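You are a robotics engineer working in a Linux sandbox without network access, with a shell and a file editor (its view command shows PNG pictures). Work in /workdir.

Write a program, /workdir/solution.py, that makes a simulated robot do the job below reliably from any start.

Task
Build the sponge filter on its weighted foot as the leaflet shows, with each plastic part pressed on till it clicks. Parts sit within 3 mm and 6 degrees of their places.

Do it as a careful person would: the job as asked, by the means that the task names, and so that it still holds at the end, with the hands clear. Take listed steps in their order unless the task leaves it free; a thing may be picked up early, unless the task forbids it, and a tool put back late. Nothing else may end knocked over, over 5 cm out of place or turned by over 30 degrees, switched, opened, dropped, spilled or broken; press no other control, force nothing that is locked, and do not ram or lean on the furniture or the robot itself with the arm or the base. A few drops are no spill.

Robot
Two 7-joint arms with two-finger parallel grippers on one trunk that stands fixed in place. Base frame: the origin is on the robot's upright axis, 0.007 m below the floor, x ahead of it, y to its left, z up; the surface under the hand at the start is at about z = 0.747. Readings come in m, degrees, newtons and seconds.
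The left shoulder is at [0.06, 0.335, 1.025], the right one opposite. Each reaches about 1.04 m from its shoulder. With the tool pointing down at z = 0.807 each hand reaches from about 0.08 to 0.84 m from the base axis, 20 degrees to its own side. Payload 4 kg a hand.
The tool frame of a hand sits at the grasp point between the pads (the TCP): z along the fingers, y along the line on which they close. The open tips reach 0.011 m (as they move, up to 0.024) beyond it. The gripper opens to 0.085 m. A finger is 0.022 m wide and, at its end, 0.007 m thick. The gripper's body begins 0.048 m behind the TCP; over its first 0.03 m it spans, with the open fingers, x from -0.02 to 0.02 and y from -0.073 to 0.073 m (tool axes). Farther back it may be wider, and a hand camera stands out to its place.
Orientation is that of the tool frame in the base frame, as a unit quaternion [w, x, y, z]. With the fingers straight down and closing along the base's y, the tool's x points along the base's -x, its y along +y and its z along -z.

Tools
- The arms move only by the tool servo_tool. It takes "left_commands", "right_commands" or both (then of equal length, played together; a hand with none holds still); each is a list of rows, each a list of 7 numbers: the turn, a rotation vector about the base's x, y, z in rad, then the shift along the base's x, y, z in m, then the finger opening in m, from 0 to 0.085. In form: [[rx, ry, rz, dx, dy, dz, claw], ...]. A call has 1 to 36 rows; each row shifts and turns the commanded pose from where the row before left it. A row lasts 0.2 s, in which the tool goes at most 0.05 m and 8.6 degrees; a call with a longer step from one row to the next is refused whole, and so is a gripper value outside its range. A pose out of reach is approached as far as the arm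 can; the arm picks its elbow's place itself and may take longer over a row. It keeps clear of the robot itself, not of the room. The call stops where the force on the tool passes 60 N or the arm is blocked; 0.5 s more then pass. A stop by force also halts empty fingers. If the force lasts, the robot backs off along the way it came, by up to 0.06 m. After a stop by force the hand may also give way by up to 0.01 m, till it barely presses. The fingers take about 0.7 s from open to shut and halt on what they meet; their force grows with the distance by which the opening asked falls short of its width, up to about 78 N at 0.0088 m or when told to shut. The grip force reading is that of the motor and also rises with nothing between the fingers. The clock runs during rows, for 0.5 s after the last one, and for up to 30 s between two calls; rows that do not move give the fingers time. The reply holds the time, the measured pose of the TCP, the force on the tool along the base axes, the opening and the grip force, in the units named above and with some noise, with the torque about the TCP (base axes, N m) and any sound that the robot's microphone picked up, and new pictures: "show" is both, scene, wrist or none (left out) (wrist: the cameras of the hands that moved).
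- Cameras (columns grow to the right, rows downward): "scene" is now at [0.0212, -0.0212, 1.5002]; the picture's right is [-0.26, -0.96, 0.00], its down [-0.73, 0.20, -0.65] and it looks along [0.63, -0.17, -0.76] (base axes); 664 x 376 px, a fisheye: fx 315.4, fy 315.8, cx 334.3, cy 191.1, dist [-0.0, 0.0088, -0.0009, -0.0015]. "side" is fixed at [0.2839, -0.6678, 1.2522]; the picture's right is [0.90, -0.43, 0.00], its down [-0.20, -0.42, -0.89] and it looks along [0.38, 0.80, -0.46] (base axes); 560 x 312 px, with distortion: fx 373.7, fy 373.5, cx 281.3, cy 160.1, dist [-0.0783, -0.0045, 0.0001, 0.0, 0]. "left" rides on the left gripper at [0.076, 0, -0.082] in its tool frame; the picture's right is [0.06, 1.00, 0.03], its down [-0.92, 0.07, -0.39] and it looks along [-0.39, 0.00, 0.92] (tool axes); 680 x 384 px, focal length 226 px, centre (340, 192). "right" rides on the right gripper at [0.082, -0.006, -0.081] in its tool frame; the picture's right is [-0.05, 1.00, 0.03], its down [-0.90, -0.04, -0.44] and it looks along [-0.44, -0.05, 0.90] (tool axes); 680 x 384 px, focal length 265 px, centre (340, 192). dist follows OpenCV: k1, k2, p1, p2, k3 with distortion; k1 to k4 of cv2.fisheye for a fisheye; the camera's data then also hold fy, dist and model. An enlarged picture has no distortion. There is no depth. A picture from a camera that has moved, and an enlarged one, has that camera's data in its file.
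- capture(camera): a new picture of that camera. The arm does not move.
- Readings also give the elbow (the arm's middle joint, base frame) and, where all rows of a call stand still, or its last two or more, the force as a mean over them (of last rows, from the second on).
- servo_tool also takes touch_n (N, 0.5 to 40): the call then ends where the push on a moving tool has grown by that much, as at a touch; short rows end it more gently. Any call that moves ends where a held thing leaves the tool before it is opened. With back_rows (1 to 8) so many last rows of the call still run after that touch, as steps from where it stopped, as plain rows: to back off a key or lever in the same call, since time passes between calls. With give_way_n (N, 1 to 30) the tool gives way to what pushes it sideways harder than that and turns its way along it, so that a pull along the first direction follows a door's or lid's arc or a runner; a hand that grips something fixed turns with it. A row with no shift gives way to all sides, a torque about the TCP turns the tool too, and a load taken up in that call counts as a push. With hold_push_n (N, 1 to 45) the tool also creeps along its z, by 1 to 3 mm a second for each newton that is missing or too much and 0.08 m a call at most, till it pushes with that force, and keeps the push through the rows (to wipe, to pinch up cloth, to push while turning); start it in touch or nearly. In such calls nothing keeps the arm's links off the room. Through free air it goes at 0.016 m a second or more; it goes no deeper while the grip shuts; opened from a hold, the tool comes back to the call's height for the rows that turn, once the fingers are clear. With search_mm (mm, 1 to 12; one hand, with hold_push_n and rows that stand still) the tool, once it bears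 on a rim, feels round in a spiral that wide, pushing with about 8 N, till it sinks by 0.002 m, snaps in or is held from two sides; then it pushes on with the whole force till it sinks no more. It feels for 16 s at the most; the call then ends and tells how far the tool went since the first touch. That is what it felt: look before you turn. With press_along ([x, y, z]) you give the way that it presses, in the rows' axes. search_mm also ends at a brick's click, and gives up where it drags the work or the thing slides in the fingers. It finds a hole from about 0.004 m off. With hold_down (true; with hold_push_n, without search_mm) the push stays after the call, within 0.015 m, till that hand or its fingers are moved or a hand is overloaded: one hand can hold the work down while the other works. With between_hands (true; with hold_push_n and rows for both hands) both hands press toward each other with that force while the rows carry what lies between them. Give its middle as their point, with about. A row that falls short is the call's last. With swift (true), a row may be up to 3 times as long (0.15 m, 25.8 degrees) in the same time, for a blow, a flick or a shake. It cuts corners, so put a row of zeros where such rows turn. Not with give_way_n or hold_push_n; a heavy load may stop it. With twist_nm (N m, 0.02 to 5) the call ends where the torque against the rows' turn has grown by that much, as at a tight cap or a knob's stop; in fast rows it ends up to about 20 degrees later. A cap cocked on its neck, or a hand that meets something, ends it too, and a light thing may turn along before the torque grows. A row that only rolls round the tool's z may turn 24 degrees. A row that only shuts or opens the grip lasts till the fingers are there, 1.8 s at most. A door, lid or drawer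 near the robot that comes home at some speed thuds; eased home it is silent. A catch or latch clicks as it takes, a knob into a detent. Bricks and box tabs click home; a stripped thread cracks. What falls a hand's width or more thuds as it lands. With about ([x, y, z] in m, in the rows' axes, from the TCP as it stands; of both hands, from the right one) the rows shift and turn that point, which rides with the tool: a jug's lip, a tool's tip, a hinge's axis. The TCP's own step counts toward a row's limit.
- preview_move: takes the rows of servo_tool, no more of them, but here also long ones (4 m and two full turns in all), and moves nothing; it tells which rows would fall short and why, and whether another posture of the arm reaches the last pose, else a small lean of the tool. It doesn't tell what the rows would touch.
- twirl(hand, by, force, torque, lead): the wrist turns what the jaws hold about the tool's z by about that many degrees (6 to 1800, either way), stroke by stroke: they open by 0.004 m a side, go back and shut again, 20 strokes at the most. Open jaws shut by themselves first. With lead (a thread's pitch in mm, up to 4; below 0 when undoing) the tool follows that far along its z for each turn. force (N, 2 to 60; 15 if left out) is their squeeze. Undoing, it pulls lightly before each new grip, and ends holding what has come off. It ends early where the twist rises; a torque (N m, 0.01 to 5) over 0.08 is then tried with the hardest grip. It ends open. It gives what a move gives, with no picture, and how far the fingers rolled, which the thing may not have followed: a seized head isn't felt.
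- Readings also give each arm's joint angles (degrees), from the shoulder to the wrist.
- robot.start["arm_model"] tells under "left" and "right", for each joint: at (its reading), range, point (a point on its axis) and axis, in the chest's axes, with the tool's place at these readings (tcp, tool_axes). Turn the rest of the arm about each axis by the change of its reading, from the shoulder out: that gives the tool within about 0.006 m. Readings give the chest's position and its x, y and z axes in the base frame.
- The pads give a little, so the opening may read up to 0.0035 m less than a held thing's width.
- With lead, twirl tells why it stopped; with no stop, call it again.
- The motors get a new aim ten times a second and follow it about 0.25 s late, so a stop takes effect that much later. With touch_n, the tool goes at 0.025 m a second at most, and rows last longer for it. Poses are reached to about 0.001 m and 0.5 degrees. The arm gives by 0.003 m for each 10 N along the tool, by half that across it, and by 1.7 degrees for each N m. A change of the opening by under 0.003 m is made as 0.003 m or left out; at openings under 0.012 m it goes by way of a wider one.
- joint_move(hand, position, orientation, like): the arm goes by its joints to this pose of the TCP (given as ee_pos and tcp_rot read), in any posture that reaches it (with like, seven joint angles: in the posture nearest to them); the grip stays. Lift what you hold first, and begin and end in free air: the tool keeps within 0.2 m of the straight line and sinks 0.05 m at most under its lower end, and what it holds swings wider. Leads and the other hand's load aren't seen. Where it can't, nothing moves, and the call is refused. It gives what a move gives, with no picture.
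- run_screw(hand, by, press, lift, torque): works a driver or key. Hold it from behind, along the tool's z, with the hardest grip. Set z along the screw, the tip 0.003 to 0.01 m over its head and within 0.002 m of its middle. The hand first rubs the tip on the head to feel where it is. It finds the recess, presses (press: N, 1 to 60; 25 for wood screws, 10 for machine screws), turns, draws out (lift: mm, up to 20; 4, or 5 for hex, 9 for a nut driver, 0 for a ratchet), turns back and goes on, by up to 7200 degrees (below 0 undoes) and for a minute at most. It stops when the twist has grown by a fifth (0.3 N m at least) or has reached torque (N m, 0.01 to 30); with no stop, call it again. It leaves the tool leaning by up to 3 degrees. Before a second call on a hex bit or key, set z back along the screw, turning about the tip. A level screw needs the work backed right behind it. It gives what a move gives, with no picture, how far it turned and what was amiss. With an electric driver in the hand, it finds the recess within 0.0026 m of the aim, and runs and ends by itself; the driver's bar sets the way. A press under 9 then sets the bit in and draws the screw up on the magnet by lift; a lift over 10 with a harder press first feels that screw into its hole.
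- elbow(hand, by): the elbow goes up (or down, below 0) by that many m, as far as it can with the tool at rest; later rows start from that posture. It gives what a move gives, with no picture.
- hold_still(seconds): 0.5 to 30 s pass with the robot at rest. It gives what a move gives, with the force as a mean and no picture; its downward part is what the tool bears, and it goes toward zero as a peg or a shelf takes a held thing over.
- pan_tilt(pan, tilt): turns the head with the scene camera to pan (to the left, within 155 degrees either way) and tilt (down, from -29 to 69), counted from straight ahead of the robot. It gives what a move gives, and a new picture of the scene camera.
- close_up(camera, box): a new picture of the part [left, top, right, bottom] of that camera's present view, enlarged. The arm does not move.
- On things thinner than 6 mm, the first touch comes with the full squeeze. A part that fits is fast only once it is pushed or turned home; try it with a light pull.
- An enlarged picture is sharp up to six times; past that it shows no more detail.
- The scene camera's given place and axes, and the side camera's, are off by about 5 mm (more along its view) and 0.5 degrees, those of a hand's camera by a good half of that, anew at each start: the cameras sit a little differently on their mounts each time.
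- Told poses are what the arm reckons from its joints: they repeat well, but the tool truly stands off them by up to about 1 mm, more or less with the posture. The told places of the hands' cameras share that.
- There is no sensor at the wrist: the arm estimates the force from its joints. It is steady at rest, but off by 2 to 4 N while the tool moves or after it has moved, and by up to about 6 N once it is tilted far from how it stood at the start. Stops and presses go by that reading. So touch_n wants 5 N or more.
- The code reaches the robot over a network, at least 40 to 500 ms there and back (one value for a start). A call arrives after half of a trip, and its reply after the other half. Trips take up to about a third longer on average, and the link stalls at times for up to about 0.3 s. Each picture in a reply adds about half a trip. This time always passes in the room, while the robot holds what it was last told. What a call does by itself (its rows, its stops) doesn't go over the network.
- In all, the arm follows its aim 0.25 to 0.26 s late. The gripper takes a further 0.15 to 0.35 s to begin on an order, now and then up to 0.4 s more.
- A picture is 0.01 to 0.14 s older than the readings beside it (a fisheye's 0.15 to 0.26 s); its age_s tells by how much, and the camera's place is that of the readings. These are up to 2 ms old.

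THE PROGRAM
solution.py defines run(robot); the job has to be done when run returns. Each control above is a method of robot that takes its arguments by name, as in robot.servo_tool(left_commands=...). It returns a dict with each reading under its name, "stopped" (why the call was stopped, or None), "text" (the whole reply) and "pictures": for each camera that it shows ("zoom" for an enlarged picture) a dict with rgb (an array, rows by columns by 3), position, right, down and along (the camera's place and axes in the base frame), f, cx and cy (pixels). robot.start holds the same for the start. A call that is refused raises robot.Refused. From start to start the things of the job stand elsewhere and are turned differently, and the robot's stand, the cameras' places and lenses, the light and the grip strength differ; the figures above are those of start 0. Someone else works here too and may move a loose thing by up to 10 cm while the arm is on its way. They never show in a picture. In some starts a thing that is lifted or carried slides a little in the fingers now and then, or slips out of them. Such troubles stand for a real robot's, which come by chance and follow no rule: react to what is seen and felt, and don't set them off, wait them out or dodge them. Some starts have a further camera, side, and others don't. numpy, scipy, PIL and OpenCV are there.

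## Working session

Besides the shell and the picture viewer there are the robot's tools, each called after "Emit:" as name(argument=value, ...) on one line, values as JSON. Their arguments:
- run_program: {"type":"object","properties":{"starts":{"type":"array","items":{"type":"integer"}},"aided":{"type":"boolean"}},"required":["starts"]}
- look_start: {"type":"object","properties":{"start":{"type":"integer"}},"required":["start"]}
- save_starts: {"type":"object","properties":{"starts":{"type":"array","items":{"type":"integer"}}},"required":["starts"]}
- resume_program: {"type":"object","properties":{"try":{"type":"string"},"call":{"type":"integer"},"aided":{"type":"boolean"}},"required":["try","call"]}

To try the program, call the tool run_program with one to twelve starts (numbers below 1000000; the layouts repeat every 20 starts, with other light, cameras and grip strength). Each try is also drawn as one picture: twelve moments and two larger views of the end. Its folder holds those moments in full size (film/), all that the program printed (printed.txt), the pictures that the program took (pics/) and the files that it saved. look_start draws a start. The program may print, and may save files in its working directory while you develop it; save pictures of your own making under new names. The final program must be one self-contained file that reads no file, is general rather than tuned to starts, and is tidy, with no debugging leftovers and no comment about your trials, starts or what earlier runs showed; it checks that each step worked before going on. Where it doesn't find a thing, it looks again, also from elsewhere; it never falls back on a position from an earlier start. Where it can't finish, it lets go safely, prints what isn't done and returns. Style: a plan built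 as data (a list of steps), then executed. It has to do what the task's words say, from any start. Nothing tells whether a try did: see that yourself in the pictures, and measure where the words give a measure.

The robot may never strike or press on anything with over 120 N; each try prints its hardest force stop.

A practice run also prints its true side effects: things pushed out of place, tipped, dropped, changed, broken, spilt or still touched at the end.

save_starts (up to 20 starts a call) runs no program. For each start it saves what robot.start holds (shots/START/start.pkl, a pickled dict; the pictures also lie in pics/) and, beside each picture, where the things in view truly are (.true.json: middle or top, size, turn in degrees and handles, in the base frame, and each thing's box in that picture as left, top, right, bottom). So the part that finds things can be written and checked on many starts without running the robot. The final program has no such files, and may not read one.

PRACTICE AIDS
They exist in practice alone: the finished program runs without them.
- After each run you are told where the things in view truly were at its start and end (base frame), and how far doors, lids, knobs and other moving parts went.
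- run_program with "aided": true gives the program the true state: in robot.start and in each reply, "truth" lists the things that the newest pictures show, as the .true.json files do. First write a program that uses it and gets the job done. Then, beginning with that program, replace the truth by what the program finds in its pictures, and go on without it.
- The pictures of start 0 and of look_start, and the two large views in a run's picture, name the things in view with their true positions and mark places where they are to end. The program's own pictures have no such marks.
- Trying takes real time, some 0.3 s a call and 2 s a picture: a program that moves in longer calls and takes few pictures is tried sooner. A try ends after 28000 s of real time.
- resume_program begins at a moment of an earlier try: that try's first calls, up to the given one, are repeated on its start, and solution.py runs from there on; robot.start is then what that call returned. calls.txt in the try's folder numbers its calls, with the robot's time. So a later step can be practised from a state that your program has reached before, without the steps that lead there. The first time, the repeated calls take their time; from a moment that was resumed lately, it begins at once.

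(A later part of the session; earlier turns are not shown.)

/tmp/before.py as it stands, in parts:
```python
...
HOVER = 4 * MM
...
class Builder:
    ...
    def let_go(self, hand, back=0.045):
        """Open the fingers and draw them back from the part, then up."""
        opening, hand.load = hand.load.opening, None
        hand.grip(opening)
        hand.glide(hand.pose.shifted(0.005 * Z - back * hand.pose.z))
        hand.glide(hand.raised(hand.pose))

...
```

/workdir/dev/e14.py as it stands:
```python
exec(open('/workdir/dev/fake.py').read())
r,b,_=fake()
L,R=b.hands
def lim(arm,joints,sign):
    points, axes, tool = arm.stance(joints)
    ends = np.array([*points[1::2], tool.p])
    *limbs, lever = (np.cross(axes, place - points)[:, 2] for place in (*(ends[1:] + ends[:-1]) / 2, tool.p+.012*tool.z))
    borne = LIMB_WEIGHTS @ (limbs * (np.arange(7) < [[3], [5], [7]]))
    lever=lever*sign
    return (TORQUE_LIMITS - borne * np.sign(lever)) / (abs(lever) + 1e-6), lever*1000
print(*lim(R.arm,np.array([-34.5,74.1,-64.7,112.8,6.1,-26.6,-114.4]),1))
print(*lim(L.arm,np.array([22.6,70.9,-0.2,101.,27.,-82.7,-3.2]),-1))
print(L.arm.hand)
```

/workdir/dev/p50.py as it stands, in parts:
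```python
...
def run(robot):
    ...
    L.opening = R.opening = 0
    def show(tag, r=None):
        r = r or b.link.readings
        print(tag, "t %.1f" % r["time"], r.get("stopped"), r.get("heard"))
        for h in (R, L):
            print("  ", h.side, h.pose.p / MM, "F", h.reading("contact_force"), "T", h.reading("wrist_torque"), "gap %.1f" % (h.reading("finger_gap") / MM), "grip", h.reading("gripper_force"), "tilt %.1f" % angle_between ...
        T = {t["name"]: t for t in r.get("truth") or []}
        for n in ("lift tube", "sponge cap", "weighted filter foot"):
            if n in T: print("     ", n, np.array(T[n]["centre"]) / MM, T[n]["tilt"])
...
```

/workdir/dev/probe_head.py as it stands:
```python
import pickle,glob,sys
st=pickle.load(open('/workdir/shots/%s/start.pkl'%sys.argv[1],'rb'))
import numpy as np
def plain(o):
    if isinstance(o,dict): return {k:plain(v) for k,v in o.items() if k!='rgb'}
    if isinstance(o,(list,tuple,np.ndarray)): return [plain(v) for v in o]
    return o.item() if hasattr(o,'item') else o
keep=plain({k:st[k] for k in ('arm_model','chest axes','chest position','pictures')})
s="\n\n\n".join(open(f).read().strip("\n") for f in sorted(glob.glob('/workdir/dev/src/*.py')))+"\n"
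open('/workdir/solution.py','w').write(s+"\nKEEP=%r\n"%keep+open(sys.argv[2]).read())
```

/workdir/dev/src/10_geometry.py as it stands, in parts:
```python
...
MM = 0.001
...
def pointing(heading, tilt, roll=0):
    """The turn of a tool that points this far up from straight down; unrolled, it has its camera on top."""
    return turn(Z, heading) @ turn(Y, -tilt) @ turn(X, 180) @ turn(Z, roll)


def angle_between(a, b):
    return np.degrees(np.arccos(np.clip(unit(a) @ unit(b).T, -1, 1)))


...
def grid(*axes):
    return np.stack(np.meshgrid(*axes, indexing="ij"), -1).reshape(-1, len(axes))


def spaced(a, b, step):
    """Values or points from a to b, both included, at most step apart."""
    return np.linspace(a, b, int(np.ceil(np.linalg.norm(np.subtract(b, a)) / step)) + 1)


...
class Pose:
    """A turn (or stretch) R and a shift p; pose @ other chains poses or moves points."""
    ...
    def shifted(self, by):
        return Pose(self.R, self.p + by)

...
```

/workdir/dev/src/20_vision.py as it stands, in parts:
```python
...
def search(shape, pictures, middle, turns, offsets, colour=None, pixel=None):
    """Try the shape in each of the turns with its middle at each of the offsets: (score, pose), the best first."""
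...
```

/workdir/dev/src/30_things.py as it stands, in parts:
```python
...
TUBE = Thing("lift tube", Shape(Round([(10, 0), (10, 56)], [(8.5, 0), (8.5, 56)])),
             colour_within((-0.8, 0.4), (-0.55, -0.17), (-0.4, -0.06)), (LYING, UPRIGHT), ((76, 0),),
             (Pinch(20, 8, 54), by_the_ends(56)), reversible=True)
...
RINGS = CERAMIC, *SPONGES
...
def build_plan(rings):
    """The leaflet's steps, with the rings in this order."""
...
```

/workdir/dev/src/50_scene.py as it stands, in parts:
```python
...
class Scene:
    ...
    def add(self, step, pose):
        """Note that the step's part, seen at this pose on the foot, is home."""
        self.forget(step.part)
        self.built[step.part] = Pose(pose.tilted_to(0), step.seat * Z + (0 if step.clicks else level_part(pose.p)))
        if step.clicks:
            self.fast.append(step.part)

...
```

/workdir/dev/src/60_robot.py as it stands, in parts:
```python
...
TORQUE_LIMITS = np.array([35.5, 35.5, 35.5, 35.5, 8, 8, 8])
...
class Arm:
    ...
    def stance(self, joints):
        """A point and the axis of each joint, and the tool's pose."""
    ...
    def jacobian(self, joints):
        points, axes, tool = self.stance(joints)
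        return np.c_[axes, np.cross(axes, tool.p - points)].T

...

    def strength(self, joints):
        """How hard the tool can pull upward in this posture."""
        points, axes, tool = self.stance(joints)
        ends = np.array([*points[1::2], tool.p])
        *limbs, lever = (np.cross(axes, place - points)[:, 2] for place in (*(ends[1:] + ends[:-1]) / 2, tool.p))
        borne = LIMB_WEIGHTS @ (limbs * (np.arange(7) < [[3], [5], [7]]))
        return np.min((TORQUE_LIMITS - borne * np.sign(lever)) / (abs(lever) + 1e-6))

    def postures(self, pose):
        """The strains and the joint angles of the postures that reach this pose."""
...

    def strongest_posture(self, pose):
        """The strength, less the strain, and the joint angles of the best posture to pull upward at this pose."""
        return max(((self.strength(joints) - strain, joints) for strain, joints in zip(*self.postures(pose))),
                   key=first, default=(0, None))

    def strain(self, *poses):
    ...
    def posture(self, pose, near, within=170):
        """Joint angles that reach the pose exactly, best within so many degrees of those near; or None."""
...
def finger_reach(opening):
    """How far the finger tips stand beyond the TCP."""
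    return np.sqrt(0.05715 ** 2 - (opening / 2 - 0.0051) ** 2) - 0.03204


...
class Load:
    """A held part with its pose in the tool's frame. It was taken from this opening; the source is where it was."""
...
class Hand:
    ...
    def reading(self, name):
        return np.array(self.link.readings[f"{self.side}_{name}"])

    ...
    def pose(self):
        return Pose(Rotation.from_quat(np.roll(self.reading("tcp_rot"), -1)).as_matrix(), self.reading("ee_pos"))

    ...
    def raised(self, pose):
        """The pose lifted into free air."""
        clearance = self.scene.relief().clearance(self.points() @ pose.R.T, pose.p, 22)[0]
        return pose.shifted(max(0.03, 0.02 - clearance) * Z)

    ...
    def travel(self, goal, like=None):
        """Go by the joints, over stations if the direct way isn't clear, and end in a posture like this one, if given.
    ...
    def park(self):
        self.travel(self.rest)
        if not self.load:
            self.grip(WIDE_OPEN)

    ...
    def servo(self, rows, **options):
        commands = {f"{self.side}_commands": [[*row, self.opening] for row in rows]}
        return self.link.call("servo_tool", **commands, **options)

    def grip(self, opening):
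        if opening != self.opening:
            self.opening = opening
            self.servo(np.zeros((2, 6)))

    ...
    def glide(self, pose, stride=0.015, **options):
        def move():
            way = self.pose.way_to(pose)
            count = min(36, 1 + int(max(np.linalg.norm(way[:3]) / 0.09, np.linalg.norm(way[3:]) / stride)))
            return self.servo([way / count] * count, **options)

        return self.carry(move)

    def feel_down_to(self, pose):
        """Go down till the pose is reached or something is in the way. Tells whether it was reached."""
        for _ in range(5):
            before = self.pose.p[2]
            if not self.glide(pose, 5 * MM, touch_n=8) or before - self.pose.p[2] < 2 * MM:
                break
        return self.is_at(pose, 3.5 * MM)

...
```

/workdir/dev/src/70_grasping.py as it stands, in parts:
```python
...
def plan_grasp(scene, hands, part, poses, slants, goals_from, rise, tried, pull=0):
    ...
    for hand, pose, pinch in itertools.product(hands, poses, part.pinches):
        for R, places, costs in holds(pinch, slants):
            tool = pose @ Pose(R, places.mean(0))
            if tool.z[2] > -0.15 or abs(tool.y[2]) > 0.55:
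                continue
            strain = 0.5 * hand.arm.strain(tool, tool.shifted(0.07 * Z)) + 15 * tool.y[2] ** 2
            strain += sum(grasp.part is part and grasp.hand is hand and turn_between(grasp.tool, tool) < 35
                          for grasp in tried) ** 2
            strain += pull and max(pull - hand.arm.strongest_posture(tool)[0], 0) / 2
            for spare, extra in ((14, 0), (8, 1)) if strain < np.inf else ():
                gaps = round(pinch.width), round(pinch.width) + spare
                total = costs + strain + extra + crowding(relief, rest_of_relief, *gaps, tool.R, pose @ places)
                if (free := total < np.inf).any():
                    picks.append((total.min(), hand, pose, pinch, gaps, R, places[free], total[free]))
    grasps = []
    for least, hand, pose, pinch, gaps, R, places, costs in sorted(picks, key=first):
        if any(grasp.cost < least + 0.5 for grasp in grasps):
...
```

```bash
cd /workdir && cat > dev/e15.py <<'E'
exec(open('/workdir/dev/e14.py').read().split("print(")[0]); import re
H={'left':L,'right':R}
for d in sorted(glob.glob('/workdir/runs/048*')+glob.glob('/workdir/runs/040*')+glob.glob('/workdir/runs/042*')):
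    part=None; F=[]; out=[]; J={}
    for l in open(d+'/log.txt'):
        if '=====' in l: part=l.split()[-1]
        m=re.search(r'GRASP .* (left|right) cost',l)
        if m: side=m[1]
        m=re.search(r' jm (left|right) \[.*?\] \[(.*?)\]',l)
        if m: J[m[1]]=np.array(m[2].split(),float)
        m=re.search(r' pr \[.*?\] \[.*?\] \[(.*?)\]',l)
        if m: F.append(float(m[1].split()[2]))
        if 'PUSH' in l: out.append('PUSH')
        if 'pressed' in l:
            if F and part in('core','cap','tube','spout','inlet') and max(F)>14: out.append('%s %.0f/%.0f'%(part,max(F),lim(H[side].arm,J[side],-1)[0].min()))
            F=[]
        if 'snap' in l: out.append('*')
    print(d[-11:],*out)
E
python3 dev/e15.py
```

```text
040_start22 * * cap 27/38 * tube 18/36 spout 23/42 PUSH spout 29/35 PUSH spout 26/35 * tube 17/36 * spout 27/40 *
040_start34 * * cap 31/38 * tube 31/35 spout 46/40 PUSH spout 38/42 PUSH spout 39/37 * tube 30/36 * *
040_start36 * * cap 14/39 * tube 34/35 * spout 19/36 *
040_start39 * * cap 16/39 * tube 36/35 spout 41/35 PUSH spout 36/35 PUSH spout 36/35
040_start48 * * * tube 14/36 spout 33/35 PUSH spout 38/35 PUSH spout 37/35 * * spout 25/39 *
040_start49 * core 32/38 * * tube 45/100 * spout 31/38 *
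040_start51 * core 22/36 * cap 26/39 * tube 26/36 * spout 26/36 *
040_start52 * core 16/37 * cap 21/42 * tube 37/36 * spout 26/41 *
040_start53 * * cap 28/38 * tube 14/36 spout 24/37 PUSH spout 27/36 PUSH spout 28/36 * tube 15/36 * spout 37/62 *
040_start54 * cap 15/38 PUSH * cap 19/35 * PUSH spout 37/36 PUSH spout 37/36 * spout 16/51 PUSH * spout 16/36 *
042_start39 * tube 33/39 * spout 33/41 *
048_start56 * core 26/36 * cap 32/40 * * spout 24/36 * inlet 21/35
048_start64 * core 16/37 * cap 35/59 tube 28/37 PUSH * tube 35/35 * *
048_start67 * core 25/36 * cap 38/44 * tube 27/72 * *
048_start68 * core 29/36 * cap 30/40 * tube 33/36 spout 33/35 PUSH spout 33/35 PUSH spout 27/35 * tube 38/38 * spout 19/41 *
048_start69 * core 21/36 * cap 23/38 * spout 21/36 PUSH spout 37/35 PUSH spout 34/44 * * spout 36/44 *
048_start70 * core 31/36 * cap 31/42 * tube 35/35 spout 36/73 PUSH spout 37/35 PUSH spout 36/35 * tube 38/39 * spout 38/59 *
048_start71 * * cap 27/39 * tube 32/36 spout 29/37 PUSH spout 33/35 PUSH spout 33/35 * tube 28/36 * spout 27/66 *
048_start72 * core 19/37 * * tube 17/36 * *
048_start73 * core 17/36 * cap 30/38 * spout 20/37 PUSH spout 33/36 PUSH spout 31/36 * spout 35/62 PUSH * spout 30/35 * inlet 23/35
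048_start74 * core 32/36 * cap 25/38 * tube 43/35 spout 48/43 PUSH spout 45/37 PUSH spout 40/36 * tube 40/40 * spout 28/51 * inlet 22/35
048_start75 * * cap 26/40 * tube 15/42 spout 34/37 PUSH spout 35/35 PUSH spout 30/35 * tube 17/36 * spout 14/62 *
048_start77 * * * tube 35/36 * spout 29/38 *
```

```bash
cd /workdir && cat dev/src/50_scene.py; sed -n 60,130p dev/src/30_things.py
```

```text
# ---------------------------------------------------------------- what is known of the table

ROUGH_TABLE_HEIGHT = 0.74
ROOM_BESIDE_LEAFLET, ROOM_BEHIND_LEAFLET = 0.8, 0.16


class Setback(Exception):
    """Something did not go as meant, and has to be taken up anew from what is seen."""


class Relief:
    """The heights of what stands on the table, on a grid of 1 mm. Rough points are given a wide berth."""

    CORNER, ROWS, COLUMNS = np.array([0.2, -1.0, 0]), 1000, 2000

    def __init__(self, level, exact, rough):
        berth = cv2.dilate(self.layer(level, rough + 6 * MM * Z), np.ones((21, 21), np.uint8))
        heights = np.maximum(self.layer(level, exact), berth)
        self.widened = cache(lambda margin: grown(heights, margin) if margin < 10 else
                             cv2.dilate(heights, np.ones((2 * margin + 1,) * 2, np.uint8)))

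    def cells(self, points):
        return np.int32(np.round(points[:, :2] / MM) @ (self.COLUMNS, 1))

    def layer(self, level, points):
        heights = np.full(self.ROWS * self.COLUMNS, level, np.float32)
        np.maximum.at(heights, self.cells(points - self.CORNER).clip(0, len(heights) - 1), np.float32(points[:, 2]))
        return heights.reshape(self.ROWS, self.COLUMNS)

    def clearance(self, points, places, margin):
        """For the points moved to each of the places, their least height over all within the margin (mm) of them."""
        places = np.atleast_2d(places)
        under = self.widened(margin).take(self.cells(places - self.CORNER)[:, None] + self.cells(points), mode="clip")
        return (np.float32(points[:, 2]) - under).min(1) + places[:, 2]


class Scene:
    """Built are the parts of the filter so far, with their poses on the foot; fast are those that clicked."""

    def __init__(self):
        self.level = ROUGH_TABLE_HEIGHT
        self.bare = grid(spaced(0.4, 0.8, 0.02), spaced(-0.4, 0.4, 0.02), [self.level])
        self.clutter = np.empty((0, 3))
        self.foot = self.leaflet = None
        self.built, self.fast = {FOOT: Pose()}, [FOOT]
        self.sighted, self.measured, self.pegs = {}, {}, {}

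    @property
    def socket(self):
        return self.fast[-1]

    @property
    def top(self):
        return self.foot @ self.built[self.socket] @ (self.socket.shape.height * Z)

    def filter_shape(self, without=None):
        pieces = [(part.shape, pose) for part, pose in self.built.items() if part is not without]
        return Shape(*(piece for shape, pose in pieces for piece in shape.pieces_at(pose)))

    def screens(self, without=None):
        tall = (self.filter_shape(without), self.foot), (LEAFLET, self.leaflet)
        return [(shape, pose) for shape, pose in tall if pose]

    def relief(self, without=None):
        exact = [(thing.shape, pose) for thing, pose in self.measured.items() if thing is not without]
        exact += [(PEGS, pose) for pose in self.pegs.values()] + [(self.filter_shape(without), self.foot)]
        rough = [(thing.shape, seen[0].pose) for thing, seen in self.sighted.items()
                 if seen and thing is not without and thing not in self.measured] + [(LEAFLET, self.leaflet)]
        exact, rough = ([pose @ shape.skin for shape, pose in things if pose] for things in (exact, rough))
        return Relief(self.level, np.vstack([np.empty((0, 3)), *exact]), np.vstack([self.clutter, *rough]))

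    def leeway(self, points):
        """How far these points keep from where there may be walls."""
        if not self.leaflet:
            return np.inf
        beside, behind = np.array([self.leaflet.x, np.cross(Z, self.leaflet.x)]) @ (points - self.leaflet.p).T
        return min(ROOM_BESIDE_LEAFLET - abs(beside).max(), ROOM_BEHIND_LEAFLET - behind.max())

    def take_in(self, table):
        """Note anew from a map of the table where all loose things seem to be. Gives their sightings."""
        self.sighted, self.measured, self.pegs = {}, {}, {}
        for screen in self.screens():
            table.cover(*screen)
        for thing in (*PARTS, *BOARDS):
            if not (self.foot and thing in self.built):
                self.sighted[thing] = table.sightings(thing)
                for sighting in self.sighted[thing][:1]:
                    table.claim(thing, sighting.pose)
        for thing, sightings in self.sighted.items():
            for sighting in sightings[:1]:
                table.cover(thing.shape, sighting.pose)
        self.bare, self.clutter = table.bare_points(), table.clutter()
        return self.sighted

    def measure(self, thing, pictures):
        """Note a sighted thing's pose if pictures from several places show it surely. Tells the merit of the fit."""
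        sure, pose = measured_pose(thing, self.sighted[thing][0], pictures, self.level)
        if sure < SURE:
            self.measured.pop(thing, None)
            return sure
        lowest = (pose @ thing.shape.corners)[:, 2].min()
        gap = min(lowest - self.level, lowest - self.level - BOARD_HEIGHT, key=abs)
        self.measured[thing] = pose.shifted(-gap * Z) if self.foot and gap < 3 * MM else pose
        if thing in BOARDS:
            parts = [(part.shape, self.measured[part]) for part in PARTS if part in self.measured]
            self.pegs[thing] = find_pegs(pose, [picture.behind(*parts) for picture in pictures])
        else:
            self.clutter = self.clutter[np.linalg.norm(level_part(self.clutter - pose.p), axis=1) > 0.07]
        return sure

    def neighbours(self, thing, within):
        """The sighted things that come within this distance of the thing, the nearest first."""
        middle = self.sighted[thing][0].pose @ thing.shape.middle
        gaps = {other: np.linalg.norm(level_part(seen[0].pose @ other.shape.skin - middle), axis=1).min()
                - thing.shape.radius
                for other, seen in self.sighted.items() if seen and other is not thing}
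        return sorted((other for other in gaps if gaps[other] < within), key=gaps.get)

    def free_spots(self):
        """A bare spot with room round it in easy reach of each hand."""
        spots = self.bare[self.relief().clearance(np.zeros((1, 3)), self.bare, 60) > -MM]
        return [min(spots, key=lambda spot: np.hypot(spot[0] - 0.52, spot[1] - y)) for y in (-0.1, 0.1) if len(spots)]

    def forget(self, thing):
        self.sighted.pop(thing, None)
        self.measured.pop(thing, None)

    def add(self, step, pose):
        """Note that the step's part, seen at this pose on the foot, is home."""
        self.forget(step.part)
        self.built[step.part] = Pose(pose.tilted_to(0), step.seat * Z + (0 if step.clicks else level_part(pose.p)))
        if step.clicks:
            self.fast.append(step.part)

    def remove_socket(self):
        del self.built[self.fast.pop()]

    def follow_filter(self, picture):
        """Find the filter again, in case it has been moved. Tells whether the picture shows it."""
        shape, hits = self.filter_shape(), []
        for reach in (0, 0.12):
            for offset in offsets_within((reach, reach, 0), 0.04):
                middle = self.foot @ shape.middle + offset
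                if replace(picture, screens=()).shows(middle[None])[0]:
                    hits += search(shape, [picture], middle, [self.foot.R], offsets_within((0.022, 0.022, 0), MM),
                                   pixel=1.5 * MM)
            fits = [refine([Fit(shape, pose, **ON_THE_LEVEL)], [picture], 3 * MM)[0] for pose in best_poses(hits, 3)]
            best = max(fits, key=attrgetter("support"), default=None)
            if best and best.support > SURE:
                if np.linalg.norm(best.pose.p - self.foot.p) > 6 * MM:
                    self.foot = Pose(self.foot.R, best.pose.p)
                return True
        return False
GREEN = colour_within((-2, -0.2), (-1.3, -0.25), (-0.9, -0.1))

FOOT = Thing("weighted foot", Shape(Round([(42, 0), (45, 3), (45, 11), (40, 16), (7, 16), (7, 27), (6, 28)])),
             colour_within((-3, -0.35), (-0.14, 0.1), (-0.02, 0.22)), (UPRIGHT,))
CORE = Thing("slotted core", Shape(Round([(10.8, 0), (10.8, 99.2), (10, 100)], [(8, 0), (8, 100)])),
             GREEN, (UPRIGHT, LYING), pinches=(Pinch(21.6, 45, 98),))
CERAMIC = ring("ceramic ring", 20, colour_within((-0.3, 0.6), (0.02, 0.13), (-0.26, -0.09)))
COARSE = ring("coarse sponge", 36, colour_within((-2, 0), (-1.5, -0.4), (0.5, 1.2)), squeeze=2.9 * MM, soft=True)
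FINE = ring("fine sponge", 28, DARK, squeeze=2.9 * MM, soft=True)
STONE = Thing("air stone", Shape(Round([(5, 0), (6, 1), (6, 29), (5, 30)])),
              colour_within((-1.2, 0.4), (-0.7, -0.28), (0.16, 0.44)), (UPRIGHT, LYING), ((72, 0),),
              (Pinch(12, 8, 29), by_the_ends(30)), reversible=True)
CAP = Thing("sponge cap",
            Shape(Round([(23, 0), (23, 4), (15, 4), (15, 29), (12, 32), (7.5, 32), (7.5, 41), (6.5, 42)], [(5.5, 42)])),
            GREEN, (UPRIGHT, (108, 0)), ((15, 0), (88, 0), (128, 0), UPSIDE_DOWN), (Pinch(30, 6, 29),),
            squeeze=11 * MM, soft=True)
TUBE = Thing("lift tube", Shape(Round([(10, 0), (10, 56)], [(8.5, 0), (8.5, 56)])),
             colour_within((-0.8, 0.4), (-0.55, -0.17), (-0.4, -0.06)), (LYING, UPRIGHT), ((76, 0),),
             (Pinch(20, 8, 54), by_the_ends(56)), reversible=True)
SPOUT = Thing("outlet spout",
              Shape(Round([(13.5, 0), (13.5, 29.4), (11, 32), (4, 32), (4, 39), (3, 40)], [(11.5, 0)]),
                    Round([(7.75, 5), (7.75, 28.1)], [(5.75, 28.1)], Pose(turn(Y, 90), 20 * MM * Z))),
              DARK, ((90, 79), (90, -79), UPRIGHT),
              ((110, 80), (110, -80), (130, 75), (130, -75), (70, 80), (70, -80), (90, 180), (40, 0), (150, 0)),
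              (Pinch(41.6, 14, 26, range(90, 360, 180), Pose(p=7.3 * MM * X)), Pinch(27, 1, 28), by_the_ends(40)),
              round=False)
INLET = Thing("air inlet",
              Shape(Round([(8, 0), (8, 13), (4, 15), (2.2, 15), (2.2, 20), (2.8, 20), (1.9, 26)], [(5.2, 0)])),
              colour_within((-2, 0.3), (0.5, 2), (-1.7, 0.5)), (LYING, UPRIGHT), ((70, 0), (115, 0)),
              (Pinch(16, 1, 13), by_the_ends(26)))
SPONGES = COARSE, FINE
RINGS = CERAMIC, *SPONGES
PARTS = FOOT, COARSE, FINE, CERAMIC, CORE, CAP, SPOUT, TUBE, STONE, INLET

BOARD_HEIGHT = 9 * MM
BOARDS = tuple(Thing("board", Shape(Block((-80, -105, 0), (80, 105, 9)), grain=3 * MM),
                     colour_within((-1, -0.15), (0.13, 0.33), (-0.55, -0.1)), (UPRIGHT,), round=False, reversible=True)
               for _ in range(2))
PEGS = Shape(*(Round([(6.5, 9), (6.5, 17)], pose=Pose(p=(x, 0.073, 0))) for x in (-0.04, 0.04)))

LEAFLET = Shape(Block((-210, 0, 0), (210, 3, 300)), grain=5 * MM)
LEAFLET_LEAN = 28
PANELS = np.array([(x, 0, z) for z in (225, 138, 51) for x in (-150, -50, 50, 150)]) * MM
RING_PANELS = 3, 4, 5


@dataclass
class Step:
    """A part goes on from above: its lower end meets the filter at the mouth and is home at the seat.

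    Both are heights over the foot's underside.
    """

    part: Thing
    mouth: float
    seat: float
    clicks: bool


def build_plan(rings):
    """The leaflet's steps, with the rings in this order."""
    ring_seats = 16 * MM + np.cumsum([0] + [part.shape.height for part in rings])
    return [
        Step(CORE, 28 * MM, 16 * MM, clicks=True),
        *(Step(part, 116 * MM, seat, clicks=False) for part, seat in zip(rings, ring_seats)),
        Step(STONE, 116 * MM, 98 * MM, clicks=False),
        Step(CAP, 128 * MM, 101 * MM, clicks=True),
        Step(TUBE, 143 * MM, 133 * MM, clicks=True),
        Step(SPOUT, 189 * MM, 179 * MM, clicks=True),
        Step(INLET, 219 * MM, 211 * MM, clicks=True),
    ]
```

```bash
cd /workdir && cat dev/src/80_surveying.py; sed -n 1,30p dev/src/10_geometry.py
```

```text
# ---------------------------------------------------------------- looking round

HEAD_TILT = 47
HEAD_TILES = (0.17, 0.65), (-0.25, 0.21), (-0.72, -0.21)


def shift_in(picture, shape, pose, slack, colour=None):
    """By how much, across the line of sight, the picture shows the shape off this pose."""
    middle, pixel = pose @ shape.middle, max(shape.reach / 90, 0.4 * MM)
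    ray = unit(middle - picture.camera.p)
    aside = unit(np.cross(ray, picture.camera.y))
    offsets = offsets_within((slack, slack), pixel) @ [aside, np.cross(ray, aside)]
    return search(shape, [replace(picture, doubt=0)], middle, [pose.R], offsets, colour, pixel)[0][1].p - pose.p


class Surveyor:
    """Keeps the scene up to date with the cameras of the head and of the hands."""

    def __init__(self, link, scene, hands):
        self.link, self.scene, self.hands = link, scene, hands
        self.head_correction = Pose()

    def begin(self):
        """Find the leaflet, the foot and the table's height. Tells the order of the rings."""
        scene = self.scene
        if not scene.foot:
            for hand in self.hands:
                hand.calibrate()
            self.link.call("pan_tilt", pan=0, tilt=HEAD_TILT)
            self.locate_leaflet()
            sighting = self.locate(FOOT)
            scene.foot = Pose(p=scene.measured[FOOT].p)
            scene.level = scene.foot.p[2]
            scene.forget(FOOT)
            if sighting.eye[0] < WORK_AREA[0][0]:
                seen = sighting.middle_when(FOOT, scene.foot.R, scene.level)
                self.head_correction = Pose(p=scene.foot @ FOOT.shape.middle - seen)
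        picture = self.locate_leaflet()
        return read_ring_order(picture, scene.leaflet)

    def head_view(self):
        for hand in self.hands:
            hand.park()
        return View(self.link, "scene", self.head_correction, self.scene.bare,
                    screens=self.hands[0].screens(), doubt=0.7 * MM)

    def views_ahead(self):
        yield self.head_view()
        for hand in self.hands:
            hand.travel(Pose(pointing(-15 * hand.outward, 80), (0.6, 0.25 * hand.outward, 1.0)))
            yield hand.view(MM)

    def locate_leaflet(self):
        """Find the leaflet and give a close-up of it."""
        scene = self.scene
        places = grid(spaced(0.6, 1.05, 0.008), spaced(-0.45, 0.45, 0.008), [scene.level])
        far_side = grid((0.7, 1.1), (-0.55, 0.55), (scene.level, scene.level + 0.2))
        for view in self.views_ahead():
            pose = find_leaflet(view.close_up(far_side), places)
            if pose:
                picture = view.around(pose @ LEAFLET.middle, 0.28)
                scene.leaflet = fitted_leaflet(picture, pose)
                return picture
        raise Setback("the leaflet is not to be seen")

    def overviews(self, wanted):
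        """Sightings of the wanted thing: twice from the head, which notes all else too, then from the hands."""
        scene = self.scene
        for count in (1, 3):
            view = self.head_view()
            tiles = [view.close_up(grid((0.4, 0.7, 1.0), tile, [scene.level])) for tile in HEAD_TILES]
            table = TableMap(tiles, scene.level)
            if scene.foot:
                scene.follow_filter(table.chart)
            yield scene.take_in(table)[wanted][:count]
        for point in grid((0.6, 0.8, 0.45), (-0.2, 0.2, 0, -0.45, 0.45), [scene.level]):
            hand = self.hand_for(point)
            with suppress(Setback):
                hand.look_at(point, heading_of(point - hand.arm.shoulder), 60, distance=0.32)
                table = TableMap([hand.view(MM).whole.behind(*scene.screens())], scene.level)
                yield table.sightings(wanted)[:1]

    def hand_for(self, point):
        return min(self.hands, key=lambda hand: np.linalg.norm(point - hand.arm.shoulder))

    def locate(self, thing):
        """Find the thing, and measure it and what stands near it. Gives the sighting that led to it."""
        scene, tried = self.scene, []
        for sightings in self.overviews(thing):
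            for sighting in sightings:
                if sighting.score > 0.35 and sum(np.linalg.norm(sighting.pose.p - place) < 0.03 for place in tried) < 2:
                    tried.append(sighting.pose.p)
                    if self.measure(thing, sighting):
                        for other in scene.neighbours(thing, 0.06):
                            if other not in scene.measured and scene.foot:
                                self.measure(other, scene.sighted[other][0])
                        return sighting
        raise Setback(f"the {thing.name} is not to be found")

    def measure(self, thing, sighting):
        """Look at a sighted thing from two sides, and if they leave a doubt, from above. Tells whether it is there."""
        scene, point = self.scene, sighting.pose @ thing.shape.middle
        scene.sighted[thing] = [sighting]
        hand, wholes, close_ups = self.hand_for(point), [], []
        with suppress(Setback):
            for swing, dip, apart in ((35, 55, 0), (-35, 55, 32), (0, 80, 25)):
                hand.look_at(point, heading_of(point - hand.arm.shoulder) + swing * hand.outward, dip,
                             apart=apart, unlike=wholes[-1].camera.p if wholes else None)
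                view = hand.view(1.5 * MM)
                wholes.append(view.whole.behind(*scene.screens()))
                close_ups.append(view.around(point, thing.shape.reach + 0.025).behind(*scene.screens()))
                if apart and not LIKELY < scene.measure(thing, close_ups) < CERTAIN:
                    break
        if thing not in scene.measured:
            return False
        for other in scene.neighbours(thing, 0.12) if scene.foot else ():
            middle = scene.sighted[other][0].pose @ other.shape.middle
            if other not in scene.measured and all(angle_between(middle - p.camera.p, p.camera.z) < 50 for p in wholes):
                scene.measure(other, wholes)
        return True

    def look_again(self, hand, part, pose):
        """The pose of a part that the hand is about to take, as its camera now sees it."""
        picture = hand.view(0.7 * MM).around(pose @ part.shape.middle, part.shape.reach + 0.012)
        picture = picture.behind(*self.scene.screens(without=part))
        guesses = pose, pose.shifted(shift_in(picture, part.shape, pose, 8 * MM, part.colour))
        sure, pose = best_fit(part, guesses, [picture], shift=3 * MM, swing=1)
        if sure < LIKELY:
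            raise Setback(f"the {part.name} is no longer where it was")
        return pose


class Watcher:
    """A free hand that looks on at a step from across the heading of the working hand, and keeps off its way."""

    def __init__(self, scene, hand, step, across=None, way=()):
        self.scene, self.hand, self.step, self.way = scene, hand, step, way
        self.heading = -hand.outward * WORKING_HEADING if across is None else across - hand.outward * 115
        self.take_place()

    def take_place(self, unlike=None):
        """Go where the filter is in view, see that it stands where it did, and make the view agree with its place."""
        scene, shape, before, worker = self.scene, self.scene.filter_shape(), self.scene.foot.p, self.hand.other
        self.hand.look_at(before + self.step.mouth * Z, self.heading, 25, 0.24, 37, unlike, self.way)
        self.view = view = self.hand.view(0.7 * MM)
        held = [(worker.load.part.shape, worker.pose @ worker.load.pose)] if worker.load else []
        seen = scene.follow_filter(replace(view.whole.behind(*held), doubt=MM))
        if not seen or np.linalg.norm(scene.foot.p - before) > 0.012:
            raise Setback("the filter is not where it was")
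        picture = replace(view.around(scene.foot @ shape.middle, shape.reach + 0.015).behind(*held), doubt=0.01 * MM)
        rough = scene.foot.shifted(shift_in(picture, shape, scene.foot, 0.01))
        fit = refine([Fit(shape, rough, MM, 0.01)], [picture])[0]
        view.correction = view.correction.shifted(scene.foot.p - fit.pose.p)

    def pictures(self, points):
        """Close-ups of these points and of the filter's top, from here and from a second place."""
        points = np.vstack([points, self.scene.top + grid((-0.03, 0.03), (-0.03, 0.03), (-0.035, 0))])
        picture = replace(self.view.close_up(points), screens=self.hand.screens())
        self.take_place(unlike=picture.camera.p)
        return [picture, self.view.close_up(points)]

    def part_near(self, forms, guesses, pictures, least, **doubts):
        """The pose of the part, in one of its forms, near one of the guesses; None if its merit is under the least.

        It is fitted together with the filter's top, so that their places come out true against each other.
        """
        scene, socket = self.scene, self.scene.socket
        in_view = [picture.behind(*scene.screens()) for picture in pictures]
        sure, pose, part = max(((*best_fit(form, guesses, in_view, **doubts), form) for form in forms), key=first)
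        if sure < (least if colour_share(part, pose, in_view) > 0.25 else 0.48):
            return None
        rest = [(scene.filter_shape(without=socket), scene.foot)] if socket is not FOOT else []
        top, fit = refine([Fit(socket.shape, scene.foot @ scene.built[socket], 0.1 * MM, np.array([0.3, 0.3, 5])),
                           Fit(part.shape, pose, **doubts)], [picture.behind(*rest) for picture in pictures], 1.2 * MM)
        return fit.pose.shifted(scene.top - top.pose @ (socket.shape.height * Z))

    def measure_load(self):
        """See how the part sits in the working hand. Tells where its lower end is, from the mouth of the step."""
        hand, part = self.hand.other, self.step.part
        forms = part.forms(hand.load.pose.inverse.y, 1 - hand.reading("finger_gap") / hand.load.width)
        shape, tool, held = forms[0].shape, hand.pose, hand.pose @ hand.load.pose
        middle = held @ shape.middle
        points = middle + 1.4 * (held @ shape.corners - middle)
        others, own = self.pictures(points), hand.view(2 * MM).close_up(points)
        in_view = [picture.behind(*self.scene.screens()) for picture in (own, *others)]
        turns = [turn(tool.y, angle) @ held.R for angle in spaced(-30, 30, np.degrees(1.2 * MM / shape.reach))]
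        offsets = offsets_within((0.012, 0.004, 0.012), 0.6 * MM) @ tool.R.T
        hits = [hit for drop in (0, 0.018)
                for hit in search(shape, in_view, middle - drop * Z, turns, offsets, part.colour, 0.6 * MM)]
        guesses = best_poses(hits, 3)
        own = replace(own.shifted(-shift_in(own, shape, guesses[0], 3 * MM, part.colour)), doubt=MM)
        pose = self.part_near(forms, guesses, [own, *others], LIKELY,
                              shift=5 * MM, swing=np.array([0.5, 10, 0.5]), axes=tool.R)
        if pose is None:
            hand.check_load(by_feel=True)
            raise Setback(f"the {part.name} sits badly in the fingers")
        hand.load.pose = tool.inverse @ pose
        return pose.p - self.scene.foot.p - self.step.mouth * Z

    def inspect(self):
        """The pose of the part on the foot, be it in line or perched on top; None if it isn't on the filter."""
        scene, step, part, shape = self.scene, self.step, self.step.part, self.step.part.shape
        self.take_place()
        span = np.vstack([circle(shape.radius + 0.012, z, 8) for z in (step.seat - 0.01, step.mouth + shape.height)])
        pictures = self.pictures(scene.foot @ span)
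        in_view = [picture.behind(*scene.screens()) for picture in pictures]
        offsets = offsets_within((0.003, 0.003, 0.007), 0.5 * MM)
        hits = [search(shape, in_view, scene.foot @ shape.middle + height * Z, part.turns(*UPRIGHT),
                       offsets, part.colour, 0.6 * MM)[0]
                for height in spaced(step.seat, step.mouth, 0.012)]
        turns = [R for tilt in range(12, 91, 13) for R in part.turns(tilt, 0)]
        perched = search(shape, in_view, scene.foot @ (step.mouth * Z + shape.middle / 2), turns,
                         offsets_within((0.018, 0.018, 0.025), MM), part.colour, MM)
        pose = self.part_near([part], best_poses(hits, 3) + best_poses(perched, 4), pictures, SURE, swing=10)
        return pose and scene.foot.inverse @ pose
"""Builds the sponge filter on its weighted foot, as the leaflet shows.

The plan is a list of steps (build_plan). For each step the part is found from the head and measured with a hand's
camera. One hand takes it and brings it in line with the filter while the other looks on. It is then pressed home, and
counts as done once it is seen in its place and, if it is a plastic part, was heard to click.
"""

import copy
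import itertools
from contextlib import suppress
from dataclasses import dataclass, field, replace
from functools import cache, cached_property
from operator import attrgetter, itemgetter

import cv2
import numpy as np
from scipy.linalg import block_diag
from scipy.sparse.csgraph import dijkstra
from scipy.spatial import KDTree
from scipy.spatial.transform import Rotation

MM = 0.001
X, Y, Z = np.eye(3)
first = itemgetter(0)


# ---------------------------------------------------------------- geometry

def unit(v):
    v = np.asarray(v, float)
```

```bash
cd /workdir && python3 - <<'E'
import sys; sys.path.insert(0,'/workdir/dev'); from ed import *
sub(60,'''    def strength(self, joints):
        """How hard the tool can pull upward in this posture."""''','''    def strength(self, joints, way):
        """How hard the tool can pull up (way 1) or press down (way -1) in this posture."""''')
sub(60,'''(TORQUE_LIMITS - borne * np.sign(lever))''','''(TORQUE_LIMITS - borne * np.sign(way * lever))''')
sub(60,'''    def strongest_posture(self, pose):
        """The strength, less the strain, and the joint angles of the best posture to pull upward at this pose."""
        return max(((self.strength(joints) - strain, joints) for strain, joints in zip(*self.postures(pose))),
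                   key=first, default=(0, None))
''','''    def strong_posture(self, pose, force):
        """The strain, with the newtons it falls short, and the joint angles of the best posture for an upward force."""
        return min(((strain + max(abs(force) - self.strength(joints, np.sign(force)), 0), joints)
                    for strain, joints in zip(*self.postures(pose))), key=first, default=(np.inf, None))
''')
sub(70,'''pull and max(pull - hand.arm.strongest_posture(tool)[0], 0) / 2''','''pull and hand.arm.strong_posture(tool, pull)[0] / 2''')
s=open('dev/p50.py').read()
s=s[:s.index('    def show')]+'''    sc = b.scene; sc.level = 0.733; sc.foot = Pose(p=(0.676, -0.087, 0.733))
    for st in build_plan(RINGS)[:7]: sc.add(st, Pose(p=st.seat * Z))
    sc.clutter = grid(spaced(0.9, 1.05, .01), spaced(-.25, .25, .01), [1.0])
    for h, o in ((R, 0.034), (L, 0.05)):
        h.load = Load(TUBE, Pose(), 0.02, o, Pose()); b.let_go(h, 0.08)
    L.park()
    R.grip(0); R.arm.swivel = -65
    top = sc.top; contact = np.array([-0.011, 0, finger_reach(0) - 0.015])
    C = []
    for heading in range(-30, 91, 10):
        tool = Pose(pointing(heading, 90), top + HOVER * Z - pointing(heading, 90) @ contact)
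        for strain, j in zip(*R.arm.postures(tool)):
            g = -R.arm.give(j, top - tool.p)[5] / MM
            if g < 0.55: C.append((R.arm.strength(j, -1), strain, g, heading, j, tool))
    for key in (lambda c: c[0] + c[1] * .3, lambda c: abs(c[0] - 48) + c[1] * .3):
        F, strain, g, heading, j, tool = min(C, key=key)
        print("POSTURE", F, strain, g, heading, j)
        R.travel(R.raised(tool), j); R.feel_down_to(tool.shifted(-3 * MM * Z))
        print(R.joints, R.arm.strength(R.joints, -1), R.reading("contact_force"))
        give = R.arm.give(R.joints, top - R.pose.p); n = 0
        for k in range(1, 13):
            r = R.servo([give * 5, give * 0, give * 0]); n += 5
            print(5 * k, str(r["stopped"])[:40], R.pose.p / MM, R.reading("contact_force"), "tilt %.1f" % angle_between(R.pose.z, -Z))
            if r["stopped"]: n = 0; break
        R.servo([-give * n / 4] * 4); R.glide(R.raised(R.pose).shifted(0.03 * Z))
'''
open('dev/p54.py','w').write(s)
E
python3 dev/probe_head.py 325 dev/p54.py
```

```text
(no output)
```

Emit:
resume_program(try="049_start325", call=860)

```text
start 325: the program ran to its end; ended at 1515 s after 45 calls; force stops 0; side effects: none; picture: runs/055_start325/film.png
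truly, at the start (base frame, m): weighted filter foot middle [0.676, -0.086, 0.747], turned 21.0 degrees; ceramic ring middle [0.628, 0.18, 0.752], turned 38.0 degrees; coarse sponge middle [0.857, 0.219, 0.76], turned -74.0 degrees; fine sponge middle [0.724, 0.161, 0.756], turned 2.0 degrees; air stone middle [0.736, -0.353, 0.748], turned -155.0 degrees; slotted core middle [0.744, -0.265, 0.792], turned 29.0 degrees; sponge cap middle [0.606, -0.311, 0.763], turned 54.0 degrees; lift tube middle [0.753, -0.179, 0.752], turned -154.0 degrees; outlet spout middle [0.677, -0.263, 0.754], turned 119.0 degrees; air inlet middle [0.577, -0.151, 0.741], turned -109.0 degrees; teal t-shirt middle [0.687, -0.538, 0.768], its own corners (two of the hem, then the upper outer ends) [[0.7, -0.602, 0.734], [0.663, -0.543, 0.734], [0.719, -0.437, 0.734], [0.731, -0.522, 0.734]], the middle of its top edge [0.712, -0.527, 0.809], 17% lying open; tube board middle [0.659, -0.247, 0.741], turned -85.0 degrees
truly, at the end (base frame, m): weighted filter foot middle [0.676, -0.087, 0.747], turned 21.0 degrees; ceramic ring middle [0.676, -0.087, 0.759], turned 33.0 degrees; coarse sponge middle [0.676, -0.087, 0.787], turned -100.0 degrees; fine sponge middle [0.677, -0.087, 0.819], turned -34.0 degrees; sponge cap middle [0.676, -0.087, 0.855], turned 56.0 degrees; lift tube middle [0.676, -0.087, 0.894], turned -145.0 degrees; outlet spout middle [0.477, -0.095, 0.753], turned 122.0 degrees; air inlet middle [0.577, -0.151, 0.741], turned -109.0 degrees; tube board middle [0.659, -0.247, 0.741], turned -85.0 degrees; sponge filter leaflet middle [0.978, -0.009, 0.865], turned -98.0 degrees; sponge board middle [0.75, 0.194, 0.737], turned -116.0 degrees
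POSTURE 36.60087465029025 0.8639119268739323 0.49518928784296523 60 [-37.2  76.8 -55.7 102.9  84.  -35.8  -0.9]
[-36.7  78.  -54.2 101.5  85.5 -37.3  -1.5] 36.607508040761225 [ 1.1  7.  -0.1]
5 None [670.4 -95.6 931.9] [ 0.9  7.3 -0.6] tilt 89.9
10 None [670.8 -95.3 931.6] [1.3 7.3 4.6] tilt 89.8
15 None [670.8 -95.3 931.6] [0.6 6.5 7.3] tilt 89.8
20 None [670.9 -95.2 931.6] [-0.6  5.9 10.6] tilt 89.8
25 None [670.6 -95.1 931.6] [ 0.1  5.7 12.9] tilt 89.9
30 None [670.7 -95.1 931.7] [ 0.6  5.1 16.9] tilt 89.7
35 None [670.7 -95.1 931.7] [ 0.   4.6 19.4] tilt 89.8
40 None [670.9 -95.1 931.6] [-0.3  4.2 23.3] tilt 89.9
45 None [671.  -95.1 931.6] [-0.1  3.3 24.8] tilt 89.9
50 None [670.7 -95.  931.6] [ 0.7  3.5 29.1] tilt 89.9
55 None [670.7 -95.2 931.5] [ 0.7  5.  31.7] tilt 90.0
60 None [670.9 -94.8 931.6] [ 0.4  4.1 35.2] tilt 89.7
POSTURE 47.72802911419725 0.5872215050270542 0.5124899991571336 80 [-31.8  77.6 -50.8  79.  -53.3  54.  134.3]
[-32.1  79.9 -51.8  77.5 -50.8  53.8 133.5] 48.206958581195906 [ 0.1  4.8 -1.2]
5 None [674.3 -96.5 931.6] [ 0.   4.7 -1.7] tilt 90.0
10 None [674.5 -96.4 931. ] [0.4 4.3 1.9] tilt 90.0
15 None [674.7 -96.1 931. ] [1.1 4.6 5.9] tilt 89.9
20 None [674.3 -96.1 930.9] [1.6 4.5 8.7] tilt 90.0
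25 None [674.2 -96.1 930.9] [ 2.1  3.8 12.8] tilt 90.0
30 None [674.4 -95.9 930.9] [ 0.2  4.5 16.9] tilt 89.9
35 None [674.3 -95.9 930.9] [ 0.2  4.1 19.6] tilt 90.0
40 None [674.5 -95.9 930.8] [ 0.   3.7 23.6] tilt 90.0
45 None [674.6 -95.9 930.8] [-0.4  3.4 26.4] tilt 90.1
50 None [674.7 -95.9 930.8] [-0.6  2.9 31.7] tilt 90.2
55 None [674.6 -95.8 930.8] [-0.6  2.4 33.5] tilt 90.1
60 None [674.6 -95.8 930.7] [-0.8  2.1 37.4] tilt 90.2
```

```bash
cd /workdir && cat > dev/e16.py <<'E'
exec(open('/workdir/dev/e14.py').read().split("print(")[0]); import re
H={'left':L,'right':R}; D=[]
for d in sorted(glob.glob('/workdir/runs/048*')+glob.glob('/workdir/runs/040*')+glob.glob('/workdir/runs/042*')+glob.glob('/workdir/runs/034*')):
    part=None; F=[]; out={'left':[],'right':[]}; J={}; push=False
    for l in open(d+'/log.txt'):
        if '=====' in l: part=l.split()[-1]
        m=re.search(r'GRASP .* (left|right) cost',l)
        if m: side=m[1]
        m=re.search(r' jm (left|right) \[.*?\] \[(.*?)\]',l)
        if m:
            J[m[1]]=np.array(m[2].split(),float)
            if push: side=m[1]; push=False
        m=re.search(r' pr \[(.*?)\] \[.*?\] \[(.*?)\]',l)
        if m: F.append((float(m[1].split()[2]),float(m[2].split()[2])))
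        if 'PUSH' in l: push=True
        if 'pressed' in l:
            F=np.array(F)
            if len(F) and F[:,1].max()>20:
                k=F[:,1].argmax(); i=k
                while i>0 and F[i-1,1]>7 and F[i-1,0]-F[k,0]<1.2: i-=1
                if k-i>=3:
                    g=-H[side].arm.give(J[side],0*Z)[5]/MM
                    x=4*np.arange(k-i+1)+(F[i:k+1,0]-F[i,0])/g
                    s=np.polyfit(x,F[i:k+1,1],1)[0]
                    out[side].append('%.2f(%d)'%(s,abs(J[side][2]))); D.append((d,side,J[side],s,g))
            F=[]
    print(d[-11:],'L',*out['left'],' R',*out['right'])
pickle.dump(D,open('dev/slopes.pkl','wb'))
E
python3 dev/e16.py
```

```text
034_start22 L  R 0.83(7) 1.05(14) 1.05(6)
034_start25 L 0.89(7) 1.05(0)  R 0.77(0) 1.15(6) 0.92(9)
034_start29 L 0.90(0) 0.78(7) 1.11(6) 0.96(10)  R 0.87(8) 1.03(7) 0.83(9)
034_start32 L  R 0.75(6)
034_start34 L 0.86(8) 0.97(6)  R 0.88(5) 0.91(7) 0.97(0) 0.82(14)
034_start35 L  R 0.87(14) 0.93(7) 1.04(6) 1.09(0) 1.05(5)
034_start36 L  R
034_start37 L 0.87(0) 0.95(10)  R 0.95(8) 0.83(7) 0.80(9) 0.94(0) 0.98(0) 0.78(9)
034_start38 L  R 0.84(7) 0.92(0) 1.02(0) 1.00(0)
034_start39 L  R
034_start40 L 0.88(6)  R 0.93(7) 0.93(0)
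034_start50 L 1.10(6)  R 0.82(5) 0.91(7) 1.04(0) 0.94(5)
040_start22 L  R 0.87(7) 0.63(15) 1.10(6) 1.01(6) 0.82(0)
040_start34 L 0.91(8) 0.98(6)  R 0.93(5) 0.61(9) 0.95(10) 0.81(14)
040_start36 L  R
040_start39 L 1.03(10)  R 0.97(6) 1.01(7)
040_start48 L  R 0.92(6) 1.11(6) 1.03(6)
040_start49 L 0.79(0) 0.67(21)  R 0.88(9)
040_start51 L  R 1.02(0) 1.05(7) 1.08(0) 0.95(7)
040_start52 L 0.85(0)  R
040_start53 L 1.01(7) 1.03(6) 1.05(6)  R
040_start54 L 1.04(0) 1.02(0)  R
042_start39 L 0.87(23)  R 0.85(9)
048_start56 L 0.94(0)  R 0.88(6) 0.81(7)
048_start64 L  R 1.04(8) 0.82(0) 1.04(0)
048_start67 L 0.96(0)  R 0.90(6) 0.87(7)
048_start68 L 0.90(23)  R 0.92(6) 0.99(5) 0.98(0) 1.09(0) 1.08(0)
048_start69 L 0.74(0) 0.99(10) 0.93(0)  R 0.60(8) 1.08(0)
048_start70 L 0.94(0)  R 0.86(0) 0.89(6) 0.86(0) 1.04(0) 1.08(0) 1.00(23)
048_start71 L 0.99(6) 1.01(0) 1.01(10)  R 1.01(7) 0.97(5) 1.02(7) 0.93(8)
048_start72 L  R
048_start73 L 0.86(7) 1.02(6) 1.05(6) 1.08(6)  R 1.00(0)
048_start74 L 1.11(0) 0.76(8) 1.04(0)  R 0.79(6) 0.22(22) 1.03(4) 0.81(0) 0.65(6)
048_start75 L 0.75(7)  R 0.87(7) 1.07(6) 0.99(0)
048_start77 L  R 1.05(8) 0.83(9)
```

```bash
cd /workdir && cat > dev/e17.py <<'E'
exec(open('/workdir/dev/e14.py').read().split("print(")[0])
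np.set_printoptions(precision=2,suppress=True)
D=[(R,[-34.5,74.1,-64.7,112.8,6.1,-26.6,-114.4],.62),(R,[-36.7,78,-54.2,101.5,85.5,-37.3,-1.5],.61),(R,[-32.1,79.9,-51.8,77.5,-50.8,53.8,133.5],.71),(L,[22.6,70.9,-0.2,101,27,-82.7,-3.2],1.07)]
for K3,K4 in ((2800,2800),(1000,2800),(620,2800),(620,620),(1000,1000)):
    K=np.array([620,620,K3,K4,500,500,500]); print(K)
    for h,j,s in D:
        j=np.array(j); J=h.arm.jacobian(j); t=h.arm.stance(j)[2]; lever=.01*t.z
        w=np.r_[np.cross(lever,-Z),-Z]; m=h.arm.give(j,lever); g=J/K@J.T@w
        ratio=(m@w)/(g@w); print('  ',s,'%.2f'%ratio,'resid/50N rot deg',np.degrees((m-ratio*g)[:3]*50)@t.R,'mm',(m-ratio*g)[3:]*5e4,'lev',J.T@w)
E
python3 dev/e17.py
```

```text
[ 620  620 2800 2800  500  500  500]
   0.62 1.00 resid/50N rot deg [0. 0. 0.] mm [0. 0. 0.] lev [ 0.    0.37  0.54  0.13 -0.12  0.12  0.  ]
   0.61 1.00 resid/50N rot deg [0. 0. 0.] mm [0. 0. 0.] lev [ 0.    0.35  0.56  0.06  0.01  0.32 -0.  ]
   0.71 1.00 resid/50N rot deg [0. 0. 0.] mm [0. 0. 0.] lev [ 0.    0.39  0.54  0.06  0.19 -0.22 -0.  ]
   1.07 1.00 resid/50N rot deg [0. 0. 0.] mm [0. 0. 0.] lev [0.   0.73 0.15 0.33 0.02 0.32 0.  ]
[ 620  620 1000 2800  500  500  500]
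   0.62 0.68 resid/50N rot deg [-0.55 -0.17  0.75] mm [-2.29  3.68 -0.03] lev [ 0.    0.37  0.54  0.13 -0.12  0.12  0.  ]
   0.61 0.72 resid/50N rot deg [0.12 0.1  0.39] mm [-0.66  2.51 -0.02] lev [ 0.    0.35  0.56  0.06  0.01  0.32 -0.  ]
   0.71 0.74 resid/50N rot deg [0.03 0.32 0.07] mm [-0.28  2.28 -0.06] lev [ 0.    0.39  0.54  0.06  0.19 -0.22 -0.  ]
   1.07 0.99 resid/50N rot deg [-0.09  0.05 -0.25] mm [-1.08 -1.58 -0.01] lev [0.   0.73 0.15 0.33 0.02 0.32 0.  ]
[ 620  620  620 2800  500  500  500]
   0.62 0.52 resid/50N rot deg [-0.83 -0.25  1.12] mm [-3.42  5.5  -0.04] lev [ 0.    0.37  0.54  0.13 -0.12  0.12  0.  ]
   0.61 0.56 resid/50N rot deg [0.19 0.15 0.6 ] mm [-1.01  3.86 -0.03] lev [ 0.    0.35  0.56  0.06  0.01  0.32 -0.  ]
   0.71 0.59 resid/50N rot deg [0.05 0.5  0.11] mm [-0.43  3.56 -0.09] lev [ 0.    0.39  0.54  0.06  0.19 -0.22 -0.  ]
   1.07 0.98 resid/50N rot deg [-0.17  0.1  -0.48] mm [-2.09 -3.06 -0.02] lev [0.   0.73 0.15 0.33 0.02 0.32 0.  ]
[620 620 620 620 500 500 500]
   0.62 0.50 resid/50N rot deg [-0.62 -0.28  1.13] mm [-1.4   4.38 -0.05] lev [ 0.    0.37  0.54  0.13 -0.12  0.12  0.  ]
   0.61 0.56 resid/50N rot deg [0.09 0.15 0.53] mm [ 0.02  3.28 -0.03] lev [ 0.    0.35  0.56  0.06  0.01  0.32 -0.  ]
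   0.71 0.59 resid/50N rot deg [-0.05  0.48  0.03] mm [ 0.61  2.99 -0.08] lev [ 0.    0.39  0.54  0.06  0.19 -0.22 -0.  ]
   1.07 0.87 resid/50N rot deg [-0.14  0.45 -0.13] mm [ 2.18 -4.28 -0.08] lev [0.   0.73 0.15 0.33 0.02 0.32 0.  ]
[ 620  620 1000 1000  500  500  500]
   0.62 0.66 resid/50N rot deg [-0.42 -0.19  0.77] mm [-0.95  2.96 -0.03] lev [ 0.    0.37  0.54  0.13 -0.12  0.12  0.  ]
   0.61 0.71 resid/50N rot deg [0.06 0.1  0.35] mm [ 0.01  2.14 -0.02] lev [ 0.    0.35  0.56  0.06  0.01  0.32 -0.  ]
   0.71 0.73 resid/50N rot deg [-0.03  0.31  0.02] mm [ 0.39  1.92 -0.05] lev [ 0.    0.39  0.54  0.06  0.19 -0.22 -0.  ]
   1.07 0.93 resid/50N rot deg [-0.08  0.24 -0.07] mm [ 1.19 -2.34 -0.04] lev [0.   0.73 0.15 0.33 0.02 0.32 0.  ]
```

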